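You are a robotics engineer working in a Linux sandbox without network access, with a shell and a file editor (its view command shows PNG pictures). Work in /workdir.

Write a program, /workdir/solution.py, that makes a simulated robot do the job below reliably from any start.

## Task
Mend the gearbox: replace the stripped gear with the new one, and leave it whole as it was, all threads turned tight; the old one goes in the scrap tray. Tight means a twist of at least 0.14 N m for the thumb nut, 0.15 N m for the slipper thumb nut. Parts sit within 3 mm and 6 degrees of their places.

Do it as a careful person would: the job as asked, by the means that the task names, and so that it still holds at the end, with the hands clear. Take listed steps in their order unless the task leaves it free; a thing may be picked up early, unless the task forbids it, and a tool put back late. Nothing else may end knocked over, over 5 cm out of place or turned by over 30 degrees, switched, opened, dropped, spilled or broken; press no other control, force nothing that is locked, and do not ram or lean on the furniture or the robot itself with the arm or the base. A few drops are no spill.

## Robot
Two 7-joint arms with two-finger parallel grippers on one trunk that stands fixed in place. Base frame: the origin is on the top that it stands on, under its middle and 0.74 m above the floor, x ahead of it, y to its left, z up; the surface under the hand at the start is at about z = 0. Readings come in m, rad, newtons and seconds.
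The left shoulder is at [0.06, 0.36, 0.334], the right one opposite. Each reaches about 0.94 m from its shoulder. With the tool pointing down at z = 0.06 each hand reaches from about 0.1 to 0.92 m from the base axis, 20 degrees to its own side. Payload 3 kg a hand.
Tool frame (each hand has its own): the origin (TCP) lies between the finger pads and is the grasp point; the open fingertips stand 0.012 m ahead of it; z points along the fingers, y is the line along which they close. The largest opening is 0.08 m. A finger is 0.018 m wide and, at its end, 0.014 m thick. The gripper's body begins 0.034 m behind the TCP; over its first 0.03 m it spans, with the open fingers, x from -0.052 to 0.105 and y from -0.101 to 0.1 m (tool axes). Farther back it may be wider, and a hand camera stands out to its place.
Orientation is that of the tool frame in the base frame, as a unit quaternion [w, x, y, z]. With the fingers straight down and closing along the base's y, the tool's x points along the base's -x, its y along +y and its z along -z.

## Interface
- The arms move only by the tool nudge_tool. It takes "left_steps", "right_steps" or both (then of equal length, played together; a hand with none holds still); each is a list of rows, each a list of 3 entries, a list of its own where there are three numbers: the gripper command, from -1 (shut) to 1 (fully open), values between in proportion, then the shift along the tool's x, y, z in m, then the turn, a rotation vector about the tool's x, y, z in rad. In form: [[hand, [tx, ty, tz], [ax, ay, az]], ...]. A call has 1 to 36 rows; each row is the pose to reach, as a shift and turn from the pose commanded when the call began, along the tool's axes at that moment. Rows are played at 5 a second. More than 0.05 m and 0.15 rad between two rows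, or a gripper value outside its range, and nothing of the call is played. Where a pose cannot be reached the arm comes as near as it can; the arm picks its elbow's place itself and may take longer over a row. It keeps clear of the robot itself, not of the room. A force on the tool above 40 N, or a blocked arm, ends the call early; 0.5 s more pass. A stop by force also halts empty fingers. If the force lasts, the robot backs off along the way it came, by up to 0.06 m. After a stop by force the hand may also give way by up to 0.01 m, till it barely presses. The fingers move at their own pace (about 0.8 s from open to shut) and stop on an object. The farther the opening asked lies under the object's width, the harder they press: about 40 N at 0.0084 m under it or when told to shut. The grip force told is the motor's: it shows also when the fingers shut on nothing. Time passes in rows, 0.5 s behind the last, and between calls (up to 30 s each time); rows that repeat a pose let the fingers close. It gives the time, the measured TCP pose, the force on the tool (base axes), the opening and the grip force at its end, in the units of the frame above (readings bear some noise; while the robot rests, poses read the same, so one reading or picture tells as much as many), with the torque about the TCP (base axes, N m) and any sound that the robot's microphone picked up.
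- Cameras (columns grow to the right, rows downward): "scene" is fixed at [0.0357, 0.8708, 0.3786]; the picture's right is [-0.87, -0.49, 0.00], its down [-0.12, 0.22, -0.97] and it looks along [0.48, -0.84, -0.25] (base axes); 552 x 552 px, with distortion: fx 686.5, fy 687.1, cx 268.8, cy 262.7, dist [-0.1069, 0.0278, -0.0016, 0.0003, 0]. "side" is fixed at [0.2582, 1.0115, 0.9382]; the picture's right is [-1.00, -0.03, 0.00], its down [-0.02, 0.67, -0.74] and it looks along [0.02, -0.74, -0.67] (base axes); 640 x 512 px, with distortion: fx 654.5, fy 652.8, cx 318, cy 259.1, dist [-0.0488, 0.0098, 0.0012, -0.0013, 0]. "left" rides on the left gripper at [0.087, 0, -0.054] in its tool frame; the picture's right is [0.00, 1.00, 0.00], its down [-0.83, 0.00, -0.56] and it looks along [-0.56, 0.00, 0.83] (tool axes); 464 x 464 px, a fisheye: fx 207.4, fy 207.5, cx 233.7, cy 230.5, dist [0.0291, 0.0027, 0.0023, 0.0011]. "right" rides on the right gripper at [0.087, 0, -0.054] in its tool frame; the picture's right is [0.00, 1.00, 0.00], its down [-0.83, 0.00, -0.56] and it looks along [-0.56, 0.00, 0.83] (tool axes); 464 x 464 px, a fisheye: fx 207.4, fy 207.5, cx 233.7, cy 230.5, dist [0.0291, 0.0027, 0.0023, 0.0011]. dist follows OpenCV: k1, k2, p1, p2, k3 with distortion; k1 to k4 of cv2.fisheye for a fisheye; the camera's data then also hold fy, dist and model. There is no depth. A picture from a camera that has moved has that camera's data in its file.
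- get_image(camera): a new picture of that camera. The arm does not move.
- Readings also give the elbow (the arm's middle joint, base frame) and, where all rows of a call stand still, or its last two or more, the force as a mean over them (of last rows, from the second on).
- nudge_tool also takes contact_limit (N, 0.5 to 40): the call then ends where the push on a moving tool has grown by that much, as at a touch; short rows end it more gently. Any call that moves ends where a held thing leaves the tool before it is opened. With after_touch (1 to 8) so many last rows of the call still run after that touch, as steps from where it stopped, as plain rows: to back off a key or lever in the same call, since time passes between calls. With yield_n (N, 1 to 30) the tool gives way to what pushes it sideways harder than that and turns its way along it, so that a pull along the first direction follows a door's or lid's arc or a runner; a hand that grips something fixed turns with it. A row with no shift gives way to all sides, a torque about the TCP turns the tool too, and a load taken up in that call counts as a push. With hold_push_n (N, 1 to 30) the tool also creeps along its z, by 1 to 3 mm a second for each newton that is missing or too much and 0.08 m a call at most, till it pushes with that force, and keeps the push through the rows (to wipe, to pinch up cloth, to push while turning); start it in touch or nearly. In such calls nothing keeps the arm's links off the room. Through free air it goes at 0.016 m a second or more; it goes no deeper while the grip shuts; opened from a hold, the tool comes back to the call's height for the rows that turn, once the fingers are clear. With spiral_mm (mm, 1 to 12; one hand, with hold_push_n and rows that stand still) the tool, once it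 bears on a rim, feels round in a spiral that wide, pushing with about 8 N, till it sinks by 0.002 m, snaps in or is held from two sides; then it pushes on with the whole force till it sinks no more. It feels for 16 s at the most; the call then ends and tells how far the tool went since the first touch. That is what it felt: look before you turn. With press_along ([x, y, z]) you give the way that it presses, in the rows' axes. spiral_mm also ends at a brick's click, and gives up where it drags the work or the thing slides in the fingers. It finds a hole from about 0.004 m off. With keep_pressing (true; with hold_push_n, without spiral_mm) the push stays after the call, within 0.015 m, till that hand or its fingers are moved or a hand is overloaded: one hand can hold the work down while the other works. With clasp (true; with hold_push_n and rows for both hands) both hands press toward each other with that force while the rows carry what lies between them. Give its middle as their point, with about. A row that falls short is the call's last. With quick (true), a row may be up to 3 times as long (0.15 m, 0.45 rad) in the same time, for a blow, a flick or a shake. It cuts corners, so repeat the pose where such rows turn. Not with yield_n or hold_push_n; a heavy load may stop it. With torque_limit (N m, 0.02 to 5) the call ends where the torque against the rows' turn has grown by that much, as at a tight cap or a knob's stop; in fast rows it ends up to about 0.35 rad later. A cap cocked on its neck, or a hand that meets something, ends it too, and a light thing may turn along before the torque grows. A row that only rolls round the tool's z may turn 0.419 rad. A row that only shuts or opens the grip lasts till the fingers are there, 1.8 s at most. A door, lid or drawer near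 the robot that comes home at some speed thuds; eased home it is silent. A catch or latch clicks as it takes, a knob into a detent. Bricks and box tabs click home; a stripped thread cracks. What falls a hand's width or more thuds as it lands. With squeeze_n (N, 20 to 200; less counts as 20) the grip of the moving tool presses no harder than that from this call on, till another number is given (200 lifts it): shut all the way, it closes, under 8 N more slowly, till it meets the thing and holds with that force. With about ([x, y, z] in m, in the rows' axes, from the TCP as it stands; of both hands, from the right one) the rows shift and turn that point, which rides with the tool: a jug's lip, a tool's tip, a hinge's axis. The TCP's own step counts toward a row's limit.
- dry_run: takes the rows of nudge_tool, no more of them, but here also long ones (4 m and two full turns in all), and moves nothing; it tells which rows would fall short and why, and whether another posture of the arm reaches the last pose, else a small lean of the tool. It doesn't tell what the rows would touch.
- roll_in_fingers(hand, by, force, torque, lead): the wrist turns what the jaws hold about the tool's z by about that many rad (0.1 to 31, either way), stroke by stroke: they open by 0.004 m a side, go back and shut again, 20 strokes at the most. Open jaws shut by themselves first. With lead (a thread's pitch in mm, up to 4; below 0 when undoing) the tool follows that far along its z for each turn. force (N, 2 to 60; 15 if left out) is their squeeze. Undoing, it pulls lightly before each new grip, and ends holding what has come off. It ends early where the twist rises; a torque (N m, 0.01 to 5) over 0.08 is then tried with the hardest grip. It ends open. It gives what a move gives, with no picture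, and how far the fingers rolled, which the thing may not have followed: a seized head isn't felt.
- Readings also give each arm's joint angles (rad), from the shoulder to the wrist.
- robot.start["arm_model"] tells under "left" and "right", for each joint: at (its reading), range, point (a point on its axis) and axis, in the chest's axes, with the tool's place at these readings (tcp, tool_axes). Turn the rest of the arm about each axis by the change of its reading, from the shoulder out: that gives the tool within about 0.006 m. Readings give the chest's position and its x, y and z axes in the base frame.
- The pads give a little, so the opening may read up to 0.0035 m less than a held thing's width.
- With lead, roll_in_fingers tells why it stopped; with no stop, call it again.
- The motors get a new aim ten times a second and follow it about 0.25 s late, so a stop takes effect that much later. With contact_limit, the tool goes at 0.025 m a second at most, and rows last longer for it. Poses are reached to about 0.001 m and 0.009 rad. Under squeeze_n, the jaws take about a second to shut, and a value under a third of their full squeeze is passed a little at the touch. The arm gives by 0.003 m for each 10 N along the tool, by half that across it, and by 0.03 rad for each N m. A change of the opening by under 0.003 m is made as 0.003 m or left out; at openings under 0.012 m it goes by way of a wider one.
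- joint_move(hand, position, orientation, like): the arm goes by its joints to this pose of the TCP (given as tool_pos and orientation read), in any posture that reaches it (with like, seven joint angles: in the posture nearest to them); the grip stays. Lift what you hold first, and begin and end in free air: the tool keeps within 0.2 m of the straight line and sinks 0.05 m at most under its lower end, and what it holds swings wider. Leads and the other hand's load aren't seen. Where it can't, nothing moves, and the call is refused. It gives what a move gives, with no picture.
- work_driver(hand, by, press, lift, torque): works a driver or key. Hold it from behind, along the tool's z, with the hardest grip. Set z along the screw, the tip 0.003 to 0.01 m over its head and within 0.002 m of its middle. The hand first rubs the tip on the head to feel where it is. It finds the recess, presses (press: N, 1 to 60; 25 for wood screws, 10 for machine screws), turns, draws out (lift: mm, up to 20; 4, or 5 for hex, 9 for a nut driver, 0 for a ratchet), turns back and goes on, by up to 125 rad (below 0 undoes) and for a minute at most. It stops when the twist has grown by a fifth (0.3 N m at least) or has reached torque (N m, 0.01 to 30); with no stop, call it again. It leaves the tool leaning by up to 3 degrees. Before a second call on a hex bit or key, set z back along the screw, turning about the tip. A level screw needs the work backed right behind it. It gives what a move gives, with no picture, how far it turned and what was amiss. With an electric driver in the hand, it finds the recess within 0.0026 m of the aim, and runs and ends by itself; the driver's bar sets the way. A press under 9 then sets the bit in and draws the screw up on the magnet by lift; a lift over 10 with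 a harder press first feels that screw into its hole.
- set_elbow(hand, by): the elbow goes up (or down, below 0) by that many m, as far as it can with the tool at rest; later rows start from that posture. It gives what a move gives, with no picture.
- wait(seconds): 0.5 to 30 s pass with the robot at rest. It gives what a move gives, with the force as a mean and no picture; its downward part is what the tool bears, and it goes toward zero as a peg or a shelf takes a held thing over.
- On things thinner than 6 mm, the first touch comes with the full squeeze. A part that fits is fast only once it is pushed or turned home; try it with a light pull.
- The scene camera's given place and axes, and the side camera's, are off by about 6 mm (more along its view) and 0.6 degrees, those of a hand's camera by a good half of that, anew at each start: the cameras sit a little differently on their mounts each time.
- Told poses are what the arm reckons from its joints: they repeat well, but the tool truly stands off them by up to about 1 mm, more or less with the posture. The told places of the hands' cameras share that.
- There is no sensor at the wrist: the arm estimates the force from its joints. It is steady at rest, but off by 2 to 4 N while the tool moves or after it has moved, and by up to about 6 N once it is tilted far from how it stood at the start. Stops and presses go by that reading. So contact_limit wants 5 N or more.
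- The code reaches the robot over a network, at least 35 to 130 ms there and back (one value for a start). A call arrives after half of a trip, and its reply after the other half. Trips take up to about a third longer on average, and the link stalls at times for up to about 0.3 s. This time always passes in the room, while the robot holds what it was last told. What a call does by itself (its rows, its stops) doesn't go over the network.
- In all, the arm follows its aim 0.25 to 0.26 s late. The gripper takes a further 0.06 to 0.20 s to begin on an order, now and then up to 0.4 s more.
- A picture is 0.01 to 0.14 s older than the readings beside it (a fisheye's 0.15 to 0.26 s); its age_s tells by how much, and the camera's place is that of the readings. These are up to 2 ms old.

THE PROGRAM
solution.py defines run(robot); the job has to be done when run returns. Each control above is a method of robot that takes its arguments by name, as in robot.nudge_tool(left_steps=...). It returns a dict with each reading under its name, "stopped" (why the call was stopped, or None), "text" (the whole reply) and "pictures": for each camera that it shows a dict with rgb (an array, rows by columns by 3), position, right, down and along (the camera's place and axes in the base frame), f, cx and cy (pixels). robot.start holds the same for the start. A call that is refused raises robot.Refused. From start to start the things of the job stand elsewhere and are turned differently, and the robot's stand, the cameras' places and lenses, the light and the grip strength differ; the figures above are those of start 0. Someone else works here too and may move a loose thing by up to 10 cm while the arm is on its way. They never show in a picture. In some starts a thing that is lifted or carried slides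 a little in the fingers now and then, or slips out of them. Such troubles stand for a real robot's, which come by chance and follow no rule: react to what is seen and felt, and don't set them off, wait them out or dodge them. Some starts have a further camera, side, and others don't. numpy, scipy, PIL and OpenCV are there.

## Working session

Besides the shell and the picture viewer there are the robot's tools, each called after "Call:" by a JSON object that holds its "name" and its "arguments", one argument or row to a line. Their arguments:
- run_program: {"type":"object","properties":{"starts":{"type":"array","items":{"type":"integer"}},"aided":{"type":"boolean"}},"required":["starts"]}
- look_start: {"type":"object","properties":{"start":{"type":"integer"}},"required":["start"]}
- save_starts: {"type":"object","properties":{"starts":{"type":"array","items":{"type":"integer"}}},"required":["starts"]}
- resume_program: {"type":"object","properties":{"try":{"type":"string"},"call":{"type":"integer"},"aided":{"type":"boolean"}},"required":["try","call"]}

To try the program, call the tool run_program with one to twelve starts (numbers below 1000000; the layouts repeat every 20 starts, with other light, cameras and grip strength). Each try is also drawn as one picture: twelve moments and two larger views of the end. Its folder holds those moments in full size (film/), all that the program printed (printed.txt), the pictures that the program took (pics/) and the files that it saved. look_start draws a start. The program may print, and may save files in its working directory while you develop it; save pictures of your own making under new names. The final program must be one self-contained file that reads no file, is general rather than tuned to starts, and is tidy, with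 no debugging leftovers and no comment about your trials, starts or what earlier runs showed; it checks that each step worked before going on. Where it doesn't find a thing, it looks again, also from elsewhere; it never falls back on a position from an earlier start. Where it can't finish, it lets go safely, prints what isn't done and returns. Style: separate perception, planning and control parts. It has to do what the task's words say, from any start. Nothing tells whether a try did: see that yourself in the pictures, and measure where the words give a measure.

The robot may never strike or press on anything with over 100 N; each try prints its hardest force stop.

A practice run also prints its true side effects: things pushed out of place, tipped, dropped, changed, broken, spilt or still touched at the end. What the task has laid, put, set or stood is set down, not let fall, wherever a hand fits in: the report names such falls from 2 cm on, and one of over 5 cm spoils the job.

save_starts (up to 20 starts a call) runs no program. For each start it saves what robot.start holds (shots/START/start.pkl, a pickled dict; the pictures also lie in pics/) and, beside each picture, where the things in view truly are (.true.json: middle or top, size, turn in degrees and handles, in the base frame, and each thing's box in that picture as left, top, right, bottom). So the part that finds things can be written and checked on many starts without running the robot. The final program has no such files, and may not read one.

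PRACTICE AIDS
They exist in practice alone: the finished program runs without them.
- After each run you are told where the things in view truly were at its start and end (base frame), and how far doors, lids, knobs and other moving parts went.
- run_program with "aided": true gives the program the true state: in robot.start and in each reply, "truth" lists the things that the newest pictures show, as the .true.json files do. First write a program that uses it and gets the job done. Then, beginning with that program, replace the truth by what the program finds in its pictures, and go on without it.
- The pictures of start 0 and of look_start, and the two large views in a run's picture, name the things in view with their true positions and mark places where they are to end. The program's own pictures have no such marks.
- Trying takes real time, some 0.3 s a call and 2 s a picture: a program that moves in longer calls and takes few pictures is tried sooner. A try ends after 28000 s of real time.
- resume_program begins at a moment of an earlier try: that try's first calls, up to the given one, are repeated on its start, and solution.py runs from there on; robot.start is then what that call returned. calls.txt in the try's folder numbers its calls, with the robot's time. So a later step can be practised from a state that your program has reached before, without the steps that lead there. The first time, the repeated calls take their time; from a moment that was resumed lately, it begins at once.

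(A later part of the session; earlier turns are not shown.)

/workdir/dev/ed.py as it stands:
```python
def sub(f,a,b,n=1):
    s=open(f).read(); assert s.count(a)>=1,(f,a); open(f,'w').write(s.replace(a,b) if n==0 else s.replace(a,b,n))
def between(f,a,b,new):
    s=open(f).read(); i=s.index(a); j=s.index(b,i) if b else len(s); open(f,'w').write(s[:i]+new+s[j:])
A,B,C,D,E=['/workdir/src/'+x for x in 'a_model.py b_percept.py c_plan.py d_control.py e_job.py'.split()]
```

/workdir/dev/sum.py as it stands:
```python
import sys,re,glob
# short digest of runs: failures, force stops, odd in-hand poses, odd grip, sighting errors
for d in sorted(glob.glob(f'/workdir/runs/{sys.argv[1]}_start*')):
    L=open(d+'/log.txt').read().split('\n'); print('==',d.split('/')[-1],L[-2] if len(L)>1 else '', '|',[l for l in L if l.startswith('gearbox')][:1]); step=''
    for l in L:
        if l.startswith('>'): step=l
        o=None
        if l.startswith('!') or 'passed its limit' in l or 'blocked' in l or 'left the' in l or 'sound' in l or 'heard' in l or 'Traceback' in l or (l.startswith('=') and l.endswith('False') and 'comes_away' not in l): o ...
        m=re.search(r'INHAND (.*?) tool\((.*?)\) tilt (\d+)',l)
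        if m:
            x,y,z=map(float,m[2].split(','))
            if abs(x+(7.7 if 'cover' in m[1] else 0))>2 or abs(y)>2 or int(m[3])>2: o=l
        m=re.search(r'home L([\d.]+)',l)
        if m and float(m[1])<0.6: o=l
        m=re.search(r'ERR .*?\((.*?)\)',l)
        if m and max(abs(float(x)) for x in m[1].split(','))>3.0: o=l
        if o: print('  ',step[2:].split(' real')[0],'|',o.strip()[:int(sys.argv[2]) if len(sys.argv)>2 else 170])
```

```bash
cd /workdir; python3 dev/sum.py 019 | head -70
```

```text
== 019_start10 END t798 real1416 | ['gearbox (310.0,215.0,0.0) 0.33704005209529975 mount (4.2,4.2,-5.3,-3.2,-7.9,3.5)']
   pick_up gear cover t410 | 213 t419.3 r 4 (164.5,155.2,124.9) y46 F [0.1, 0.4, 0.1] Tz -0.23 op 0.0 g 30.6  STOP row 4 : the held thing left the tool
   pick_up gear cover t410 | !  pick_up gear cover Slipped the fingers do not hold the part
   recover gear cover t419 | sight (165.3,153.5,0.0) y133.8 L0.73 A0.92 T0.80 S1.00 ERR gear cover (5.3,2.5,-0.0) tilt 0 yaw -137.0
   fit gear cover t443 | 229 pic  INHAND gear cover tool(-7.3,0.6,10.1) tilt 4 yaw -90.0
   fit inner slipper plate t685 | 337 t687.7 r 20 (272.7,97.3,135.0) y146 F [-0.1, 0.5, -0.4] Tz -0.05 op 0.0 g 30.3  STOP row 11 : the held thing left the tool {'heard': 'thud'}
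   fit inner slipper plate t685 | !  fit inner slipper plate Slipped the fingers do not hold the part
   recover inner slipper plate t688 | sight (372.3,-20.7,0.0) y-0.0 L0.33 A1.00 T0.00 S1.00 ERR scrap tray (3.3,-1.7,-6.0) tilt 0 yaw 96.0
   recover inner slipper plate t688 | = spot inner slipper plate False
   recover inner slipper plate t688 | sight (372.6,-15.2,0.0) y-0.0 L0.34 A1.00 T0.00 S1.00 ERR scrap tray (3.6,3.8,-6.0) tilt 0 yaw 96.0
   recover inner slipper plate t688 | = spot inner slipper plate False
   recover inner slipper plate t688 | sight (368.7,-21.1,0.0) y-0.0 L0.40 A0.99 T0.00 S1.00 ERR scrap tray (-0.3,-2.1,-6.0) tilt 0 yaw 96.0
   recover inner slipper plate t688 | = spot inner slipper plate False
   recover inner slipper plate t688 | = spot inner slipper plate False
   take_off inner slipper plate t704 | !  take_off inner slipper plate Slipped the fingers do not hold the part
   recover inner slipper plate t711 | sight (371.7,-20.1,0.0) y-0.0 L0.34 A0.99 T0.00 S1.00 ERR scrap tray (2.7,-1.1,-6.0) tilt 0 yaw 96.0
   recover inner slipper plate t711 | = spot inner slipper plate False
   recover inner slipper plate t711 | = spot inner slipper plate False
   recover inner slipper plate t711 | sight (369.1,-21.5,0.0) y-0.0 L0.40 A0.99 T0.00 S1.00 ERR scrap tray (0.1,-2.5,-6.0) tilt 0 yaw 96.0
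   recover inner slipper plate t711 | = spot inner slipper plate False
   recover inner slipper plate t711 | = spot inner slipper plate False
   take_off inner slipper plate t726 | !  take_off inner slipper plate Slipped the fingers do not hold the part
   recover inner slipper plate t732 | sight (371.7,-20.4,0.0) y-0.0 L0.35 A0.99 T0.00 S1.00 ERR scrap tray (2.7,-1.4,-6.0) tilt 0 yaw 96.0
   recover inner slipper plate t732 | = spot inner slipper plate False
   recover inner slipper plate t732 | = spot inner slipper plate False
   recover inner slipper plate t732 | sight (369.4,-20.8,0.0) y-0.0 L0.39 A0.99 T0.00 S1.00 ERR scrap tray (0.4,-1.8,-6.0) tilt 0 yaw 96.0
   recover inner slipper plate t732 | = spot inner slipper plate False
   recover inner slipper plate t732 | = spot inner slipper plate False
   take_off inner slipper plate t748 | !  take_off inner slipper plate Slipped the fingers do not hold the part
   recover inner slipper plate t754 | sight (372.1,-20.6,0.0) y-0.0 L0.34 A0.99 T0.00 S1.00 ERR scrap tray (3.1,-1.6,-6.0) tilt 0 yaw 96.0
   recover inner slipper plate t754 | = spot inner slipper plate False
   recover inner slipper plate t754 | sight (373.1,-16.1,0.0) y-0.0 L0.34 A1.00 T0.00 S1.00 ERR scrap tray (4.1,2.9,-6.0) tilt 0 yaw 96.0
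   recover inner slipper plate t754 | = spot inner slipper plate False
   recover inner slipper plate t754 | sight (368.2,-21.1,0.0) y-0.0 L0.38 A0.99 T0.00 S1.00 ERR scrap tray (-0.8,-2.1,-6.0) tilt 0 yaw 96.0
   recover inner slipper plate t754 | = spot inner slipper plate False
   recover inner slipper plate t754 | = spot inner slipper plate False
   take_off inner slipper plate t769 | !  take_off inner slipper plate Slipped the fingers do not hold the part
   recover inner slipper plate t775 | sight (371.9,-20.7,0.0) y-0.0 L0.33 A1.00 T0.00 S1.00 ERR scrap tray (2.9,-1.7,-6.0) tilt 0 yaw 96.0
   recover inner slipper plate t775 | = spot inner slipper plate False
   recover inner slipper plate t775 | = spot inner slipper plate False
   recover inner slipper plate t775 | sight (368.3,-22.3,0.0) y-0.0 L0.39 A0.99 T0.00 S1.00 ERR scrap tray (-0.7,-3.3,-6.0) tilt 0 yaw 96.0
   recover inner slipper plate t775 | = spot inner slipper plate False
   recover inner slipper plate t775 | = spot inner slipper plate False
   take_off inner slipper plate t791 | !  take_off inner slipper plate Slipped the fingers do not hold the part
   stand_clear  t797 | 417 t797.8 r 5 (310.0,180.9,67.4) y91 F [0.5, 1.2, -0.5] Tz -0.03 op 5.6 g 39.0  STOP row 2 : the force on the tool passed its limit at 40 N (the readings are from after 
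== 019_start6 END t183 real342 | ['gearbox (309.8,164.9,0.0) 0.09463012272257716 mount (4.7,1.0,3.8,6.4,-5.6,2.1)']
   set_down inner slipper plate t170 | !  set_down inner slipper plate Blocked the right hand did not get to [0.19  0.24  0.135]
   set_down inner slipper plate t170 | !  set_aside inner slipper plate Blocked the right hand did not get to [0.19  0.24  0.135]
   recover inner slipper plate t179 | !  recover inner slipper plate Blocked the right hand did not get to [0.19  0.239 0.135]
== 019_start8 END t524 real967 | ['gearbox (260.1,215.5,0.0) 0.06543329059774682 mount (-5.2,2.6,2.2,2.0,-2.1,2.1)']
   fit new gear t409 | !  fit new gear Blocked the right hand did not get to [0.26  0.205 0.135]
   fit new gear t430 | !  fit new gear Blocked the right hand did not get to [0.26  0.205 0.135]
   fit new gear t450 | !  fit new gear Blocked the right hand did not get to [0.26  0.205 0.135]
   fit new gear t470 | !  fit new gear Blocked the right hand did not get to [0.26  0.205 0.135]
   fit new gear t491 | !  fit new gear Blocked the right hand did not get to [0.26  0.205 0.135]
   fit new gear t511 | !  fit new gear Blocked the right hand did not get to [0.26  0.205 0.135]
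== 019_start9 END t277 real495 | ['gearbox (260.2,164.3,0.0) -0.02387513031949359 mount (1.1,-1.7,-1.0,5.7,-3.1,-13.4)']
   set_down inner slipper plate t167 | 94 t168.0 r 3 (340.5,300.7,52.9) y-0 F [-0.1, 1.5, -0.4] Tz -0.08 op 0.0 g 32.2  STOP row 3 : the held thing left the tool {'heard': 'thud'}
   set_down inner slipper plate t167 | !  set_down inner slipper plate Slipped the fingers do not hold the part
   set_down inner slipper plate t167 | !  set_aside inner slipper plate Slipped the fingers do not hold the part
   recover inner slipper plate t168 | sight (200.5,-1.4,0.0) y-0.0 L0.25 A0.99 T1.00 S1.00 ERR new gear (-3.5,-4.4,-4.0) tilt 0 yaw 83.0
   recover inner slipper plate t168 | = spot inner slipper plate False
   recover inner slipper plate t168 | sight (201.7,5.5,0.0) y-0.0 L0.26 A1.00 T1.00 S1.00 ERR new gear (-2.3,2.5,-4.0) tilt 0 yaw 83.0
   recover inner slipper plate t168 | = spot inner slipper plate False
   recover inner slipper plate t168 | = spot inner slipper plate False
   recover inner slipper plate t168 | sight (201.5,0.6,0.0) y-0.0 L0.26 A1.00 T1.00 S1.00 ERR new gear (-2.5,-2.4,-4.0) tilt 0 yaw 83.0
   recover inner slipper plate t168 | = spot inner slipper plate False
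   take_off inner slipper plate t183 | !  take_off inner slipper plate Slipped the fingers do not hold the part
   recover inner slipper plate t189 | sight (200.6,-2.0,0.0) y-0.0 L0.26 A0.99 T1.00 S1.00 ERR new gear (-3.4,-5.0,-4.0) tilt 0 yaw 83.0
   recover inner slipper plate t189 | = spot inner slipper plate FalseException ignored on flushing sys.stdout:
BrokenPipeError: [Errno 32] Broken pipe
```

```bash
cd /workdir
sed -n '/> pick_up gear cover/,/> pick_up thumb nut by the slipper/p' runs/019_start10/log.txt | grep -v '  sight.*T0.[0-3]' | cut -c1-175 | head -52; echo; sed -n '/> pick_up inner/,/> recover/p' runs/019_start10/log.txt | cut -c1-175 | head -16
```

```text
> pick_up gear cover t410 real773
  207 t411.3 r 3 (164.9,153.4,134.6) y45 F [0.1, 0.0, 0.4] Tz -0.02 op 56.0 g 0.1 q  
  208 t412.5 r 3 (164.0,154.1,99.6) y45 F [-0.2, 0.0, -0.6] Tz 0.1 op 56.0 g 0.0   
  209 pic 
    sight (170.1,160.7,0.0) y-44.6 L0.96 A0.99 T0.99 S1.00 ERR gear cover (0.1,0.7,0.0) tilt 0 yaw -135.0
= spot gear cover True
  210 t414.5 r 2 (164.4,155.5,47.1) y46 F [-0.5, 0.9, -0.6] Tz -0.03 op 56.0 g 0.0   
  211 t416.3 r 6 (163.5,155.0,19.3) y46 F [-0.1, 0.8, 0.0] Tz 0.13 op 56.0 g 0.0 c  
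  212 t417.9 r 1 (164.7,155.4,19.6) y46 F [0.0, 0.4, 0.8] Tz 0.06 op 41.4 g 38.7 s  
  213 t419.3 r 4 (164.5,155.2,124.9) y46 F [0.1, 0.4, 0.1] Tz -0.23 op 0.0 g 30.6  STOP row 4 : the held thing left the tool 
!  pick_up gear cover Slipped the fingers do not hold the part
> recover gear cover t419 real788
  214 t420.6 r 1 (164.3,155.2,124.8) y46 F [-0.3, 1.0, 0.3] Tz -0.13 op 56.0 g 0.1   
  215 t421.4 r 1 (164.3,154.9,134.9) y46 F [0.6, 0.4, -0.5] Tz -0.17 op 56.0 g 0.0   
  216 t422.9 r 4 (309.8,215.1,300.3) y45 F [0.6, 0.5, 0.4] Tz -0.02 op 56.0 g 0.0 q  
  217 t424.7 r 6 (400.2,100.2,340.0) y-0 F [0.2, 2.2, -1.2] Tz 0.1 op 56.0 g 0.2 q  
  218 pic 
    sight (160.7,150.6,0.0) y-46.5 L0.81 A1.00 T0.98 S1.00 ERR gear cover (0.7,-0.4,0.0) tilt 0 yaw -137.0
    sight (538.8,366.2,0.0) y-11.7 L0.87 A0.78 T0.79 S0.84
    sight (165.3,153.5,0.0) y133.8 L0.73 A0.92 T0.80 S1.00 ERR gear cover (5.3,2.5,-0.0) tilt 0 yaw -137.0
= spot gear cover True
  219 t432.6 r 3 (311.1,214.6,300.2) y0 F [-0.1, 1.0, 1.5] Tz -0.02 op 56.0 g 0.0 q  
> pick_up gear cover t433 real808
  221 t434.2 r 4 (155.0,144.9,134.5) y44 F [-0.6, 1.2, 0.8] Tz 0.05 op 56.0 g 0.0 q  
  222 t436.1 r 3 (154.3,145.2,100.1) y43 F [-0.2, 0.7, -0.2] Tz 0.02 op 56.0 g 0.2   
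  223 pic 
    sight (160.6,151.4,0.0) y-46.6 L0.96 A0.99 T0.96 S1.00 ERR gear cover (0.6,0.4,0.0) tilt 0 yaw -137.0
= spot gear cover True
  224 t438.2 r 2 (154.2,146.6,48.0) y43 F [1.0, 1.4, 1.0] Tz 0.02 op 56.0 g 0.1   
  225 t439.9 r 6 (154.9,145.6,19.0) y43 F [-0.3, -0.1, -0.3] Tz 0.02 op 56.0 g 0.0 c  
  226 t441.4 r 1 (154.9,145.6,18.8) y43 F [-0.1, 0.2, -0.1] Tz 0.01 op 41.4 g 39.2 s  
  227 t442.8 r 4 (154.9,145.5,134.4) y43 F [0.4, 1.0, -1.6] Tz 0.01 op 41.4 g 38.5   
> fit gear cover t443 real823
  228 t445.2 r 9 (310.6,206.7,135.1) y90 F [0.2, 1.2, 0.1] Tz -0.1 op 41.2 g 38.3   
  229 pic  INHAND gear cover tool(-7.3,0.6,10.1) tilt 4 yaw -90.0
  230 t446.5 r 2 (309.5,207.4,111.5) y91 F [-1.3, 1.2, 0.5] Tz -0.02 op 41.2 g 38.9   
  231 t452.8 r 10 (310.0,206.2,46.6) y90 F [-0.9, 0.9, 1.0] Tz 0.09 op 41.4 g 38.4 hsp STOP row 10 : it sank and bears again, or is held from two sides {'the right tool went s
  232 t453.7 r 1 (309.9,206.4,46.4) y90 F [-0.8, 0.3, 1.5] Tz 0.11 op 56.3 g 0.0   
  233 t455.3 r 5 (309.5,206.5,135.2) y90 F [0.6, -0.2, -0.4] Tz 0.03 op 56.3 g 0.0   
  234 pic 
    home L1.00 A0.08 S1.00
= shows_home gear cover True
> pick_up thumb nut by the slipper t455 real850

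> pick_up inner slipper plate t675 real1241
  330 t677.5 r 6 (220.1,-19.2,135.1) y-135 F [-0.8, 1.7, -2.2] Tz 0.0 op 55.7 g 0.1 q  
  331 t678.9 r 4 (219.8,-20.3,100.1) y-135 F [0.5, 0.9, -0.3] Tz 0.11 op 55.7 g 0.1   
  332 pic 
    sight (220.3,-20.6,0.0) y-0.0 L0.74 A0.86 T0.99 S1.00 ERR inner slipper plate (0.3,-0.6,0.0) tilt 0 yaw -90.0
= spot inner slipper plate True
  333 t680.5 r 2 (221.2,-21.4,35.1) y-135 F [-1.6, -0.9, 1.4] Tz 0.17 op 55.7 g 0.1   
  334 t681.9 r 4 (220.5,-20.5,18.7) y-135 F [0.8, 0.7, -0.3] Tz -0.14 op 55.7 g 0.0 c  
  335 t683.5 r 1 (220.5,-20.5,18.7) y-135 F [0.8, 0.9, -0.5] Tz -0.15 op 37.5 g 39.0 s  
  336 t684.9 r 4 (219.7,-20.4,135.2) y-135 F [-0.3, 0.0, -1.6] Tz -0.03 op 37.5 g 38.7   
> fit inner slipper plate t685 real1252
  337 t687.7 r 20 (272.7,97.3,135.0) y146 F [-0.1, 0.5, -0.4] Tz -0.05 op 0.0 g 30.3  STOP row 11 : the held thing left the tool {'heard': 'thud'}
!  fit inner slipper plate Slipped the fingers do not hold the part
> recover inner slipper plate t688 real1257
```

```bash
cd /workdir && sed -n '/> take_off inner/,/> recover/p' runs/019_start9/log.txt | cut -c1-175 | head -18; grep 'passed its' runs/019_start9/log.txt | cut -c1-150; echo; sed -n '/> set_aside inner/,$p' runs/019_start6/log.txt | cut -c1-200 | head -18; echo; sed -n '/> pick_up new gear/,/> recover/p' runs/019_start8/log.txt | cut -c1-230 | head -26
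```

```text
> take_off inner slipper plate t154 real303
  85 t155.3 r 6 (261.0,130.5,134.0) y91 F [0.0, -1.3, -0.8] Tz -0.07 op 55.9 g 0.0 q  
  86 t156.3 r 2 (260.5,130.6,82.7) y90 F [-0.4, -0.8, 0.0] Tz 0.08 op 55.9 g 0.1   
  87 t157.6 r 4 (260.1,129.5,67.3) y90 F [0.2, 0.6, 0.5] Tz 0.03 op 55.9 g 0.0 c  
  88 t158.6 r 1 (259.8,129.8,67.2) y90 F [0.0, 0.9, -0.5] Tz -0.01 op 38.6 g 41.0 s  
  89 t162.1 r 15 (259.9,130.0,125.2) y90 F [0.4, -0.4, -0.1] Tz -0.19 op 38.6 g 40.9 c  
  90 t163.0 r 1 (259.6,130.2,134.9) y90 F [-0.7, 0.3, -1.4] Tz -0.17 op 38.6 g 40.9   
> set_aside inner slipper plate t163 real316
  92 t166.6 r 14 (339.8,300.4,135.1) y0 F [0.6, -0.4, -0.5] Tz -0.11 op 38.6 g 40.5   
  93 pic  INHAND inner slipper plate tool(-1.2,0.6,14.1) tilt 1 yaw -179.0
> set_down inner slipper plate t167 real324
  94 t168.0 r 3 (340.5,300.7,52.9) y-0 F [-0.1, 1.5, -0.4] Tz -0.08 op 0.0 g 32.2  STOP row 3 : the held thing left the tool {'heard': 'thud'}
!  set_down inner slipper plate Slipped the fingers do not hold the part
!  set_aside inner slipper plate Slipped the fingers do not hold the part
> recover inner slipper plate t168 real325
> take_off inner slipper plate t183 real352
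  107 t185.7 r 10 (259.5,129.9,134.5) y90 F [0.6, 0.8, -0.4] Tz 0.06 op 56.5 g 0.0 q  
  108 t186.6 r 2 (260.0,129.8,83.0) y90 F [-1.3, 0.1, 1.1] Tz 0.06 op 56.5 g 0.2   
  175 t276.6 r 5 (260.2,129.8,67.3) y90 F [-0.2, -2.1, 1.1] Tz 0.02 op 5.7 g 41.1  STOP row 2 : the force on the tool passed its limit at 58 N (the re

> set_aside inner slipper plate t167 real317
  93 t170.1 r 7 (189.7,239.5,135.6) y120 F [0.4, -1.4, 1.3] Tz 0.0 op 38.5 g 43.5   
  94 pic  INHAND inner slipper plate tool(-0.3,-0.5,13.6) tilt 0 yaw -60.0
> set_down inner slipper plate t170 real324
  95 t171.6 r 3 (189.8,240.0,49.2) y120 F [-1.1, 0.5, 0.9] Tz 0.03 op 38.5 g 42.8   
  96 t173.6 r 7 (189.9,239.9,19.0) y120 F [-2.9, -1.5, 2.3] Tz 0.06 op 38.5 g 42.3 c  
  97 t174.9 r 1 (190.1,239.8,20.0) y120 F [-2.8, -2.0, 2.7] Tz 0.01 op 55.4 g 0.1   
  98 t176.3 r 4 (189.8,239.3,109.9) y120 F [1.0, -0.8, 1.5] Tz -0.1 op 55.4 g 0.0   
  99 t177.1 r 1 (189.8,239.3,109.7) y120 F [0.9, -0.7, 1.4] Tz -0.1 op 55.4 g 0.1   
  100 t177.8 r 1 (189.8,239.3,109.7) y120 F [1.0, -0.7, 1.4] Tz -0.13 op 55.4 g 0.0   
  101 t178.6 r 1 (189.8,239.3,109.8) y120 F [0.9, -0.8, 1.4] Tz -0.11 op 55.4 g 0.1   
!  set_down inner slipper plate Blocked the right hand did not get to [0.19  0.24  0.135]
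!  set_aside inner slipper plate Blocked the right hand did not get to [0.19  0.24  0.135]
> recover inner slipper plate t179 real336
  102 t179.4 r 1 (189.8,239.3,109.7) y120 F [0.9, -0.8, 1.4] Tz -0.13 op 55.4 g 0.0   
  103 t180.2 r 1 (189.8,239.3,109.8) y120 F [1.0, -0.7, 1.5] Tz -0.13 op 55.4 g 0.3   
  104 t181.0 r 1 (189.8,239.3,109.8) y120 F [1.0, -0.7, 1.4] Tz -0.13 op 55.4 g 0.0   
  105 t181.8 r 1 (189.8,239.3,109.8) y120 F [0.9, -0.7, 1.4] Tz -0.11 op 55.4 g 0.1   

> pick_up new gear t398 real746
  210 dry right hand would fall short: row 1, 2 (row 1: the arm would meet the robot's body; short by 0.071 m and 0.052 rad; anoth
  211 dry right hand would fall short: row 1, 2 (row 1: the arm would meet the other arm; short by 0.066 m and 0.105 rad; no clear
  212 dry right hand would fall short: row 1, 2 (row 1: the arm would meet the other arm; short by 0.042 m and 0.122 rad; no clear
  213 dry right hand would fall short: row 1, 2 (row 1: the arm would meet the other arm; short by 0.053 m and 0.209 rad; another 
  215 t402.1 r 7 (87.7,165.9,135.1) y-135 F [0.5, 0.3, -0.3] Tz 0.12 op 40.2 g 0.0 q  
  216 t403.5 r 4 (87.6,165.9,99.4) y-135 F [0.8, -0.2, -1.3] Tz 0.16 op 40.2 g 0.0   
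  217 pic 
    sight (88.2,165.9,0.0) y-0.0 L0.96 A0.99 T0.99 S1.00 ERR new gear (-0.8,-0.1,-0.5) tilt 0 yaw -137.0
= spot new gear True
  218 t405.1 r 2 (88.7,165.6,42.4) y-135 F [0.8, 0.8, -0.4] Tz 0.01 op 40.2 g 0.1   
  219 t406.7 r 5 (88.0,166.0,19.9) y-135 F [0.1, 0.8, 0.6] Tz 0.04 op 40.2 g 0.1 c  
  220 t407.7 r 1 (88.0,166.0,19.9) y-135 F [0.2, 0.8, 0.7] Tz 0.03 op 26.1 g 54.1 s  
  221 t409.1 r 4 (87.8,165.5,135.0) y-135 F [0.0, 0.1, -1.7] Tz 0.02 op 26.1 g 54.3   
> fit new gear t409 real763
  222 t410.9 r 20 (133.7,176.0,134.8) y-170 F [0.3, -0.6, 0.0] Tz 0.09 op 26.1 g 54.1   
  223 t411.7 r 15 (133.5,176.1,134.9) y-170 F [0.3, -0.6, 0.1] Tz 0.09 op 26.1 g 53.9   
  224 t412.5 r 15 (133.5,176.1,134.8) y-170 F [0.2, -0.5, 0.1] Tz 0.08 op 26.1 g 53.9   
  225 t413.3 r 15 (133.5,176.1,134.8) y-170 F [0.2, -0.6, 0.1] Tz 0.07 op 26.1 g 53.7   
!  fit new gear Blocked the right hand did not get to [0.26  0.205 0.135]
> recover new gear t413 real772
> pick_up new gear t422 real788
  236 t423.0 r 1 (110.1,160.7,134.7) y-150 F [0.4, 0.4, -0.6] Tz 0.02 op 40.2 g 0.1 q  
  237 t424.2 r 3 (109.7,159.7,100.7) y-150 F [0.4, 0.4, -0.1] Tz -0.02 op 40.2 g 0.0   
  238 pic 
    sight (109.0,163.9,0.0) y120.0 L0.96 A1.00 T0.99 S1.00 ERR new gear (-0.0,-0.1,-0.5) tilt 0 yaw -146.0
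```

```bash
cd /workdir && ls && wc -l src/*.py
```

```text
__pycache__
build.sh
dev
lay.py
m_scene.png
m_side.png
mont.py
pics
runs
shots
solution.py
src
start0
t1.png
t2.png
  182 src/a_model.py
  421 src/b_percept.py
  130 src/c_plan.py
  181 src/d_control.py
  310 src/e_job.py
 1224 total
```

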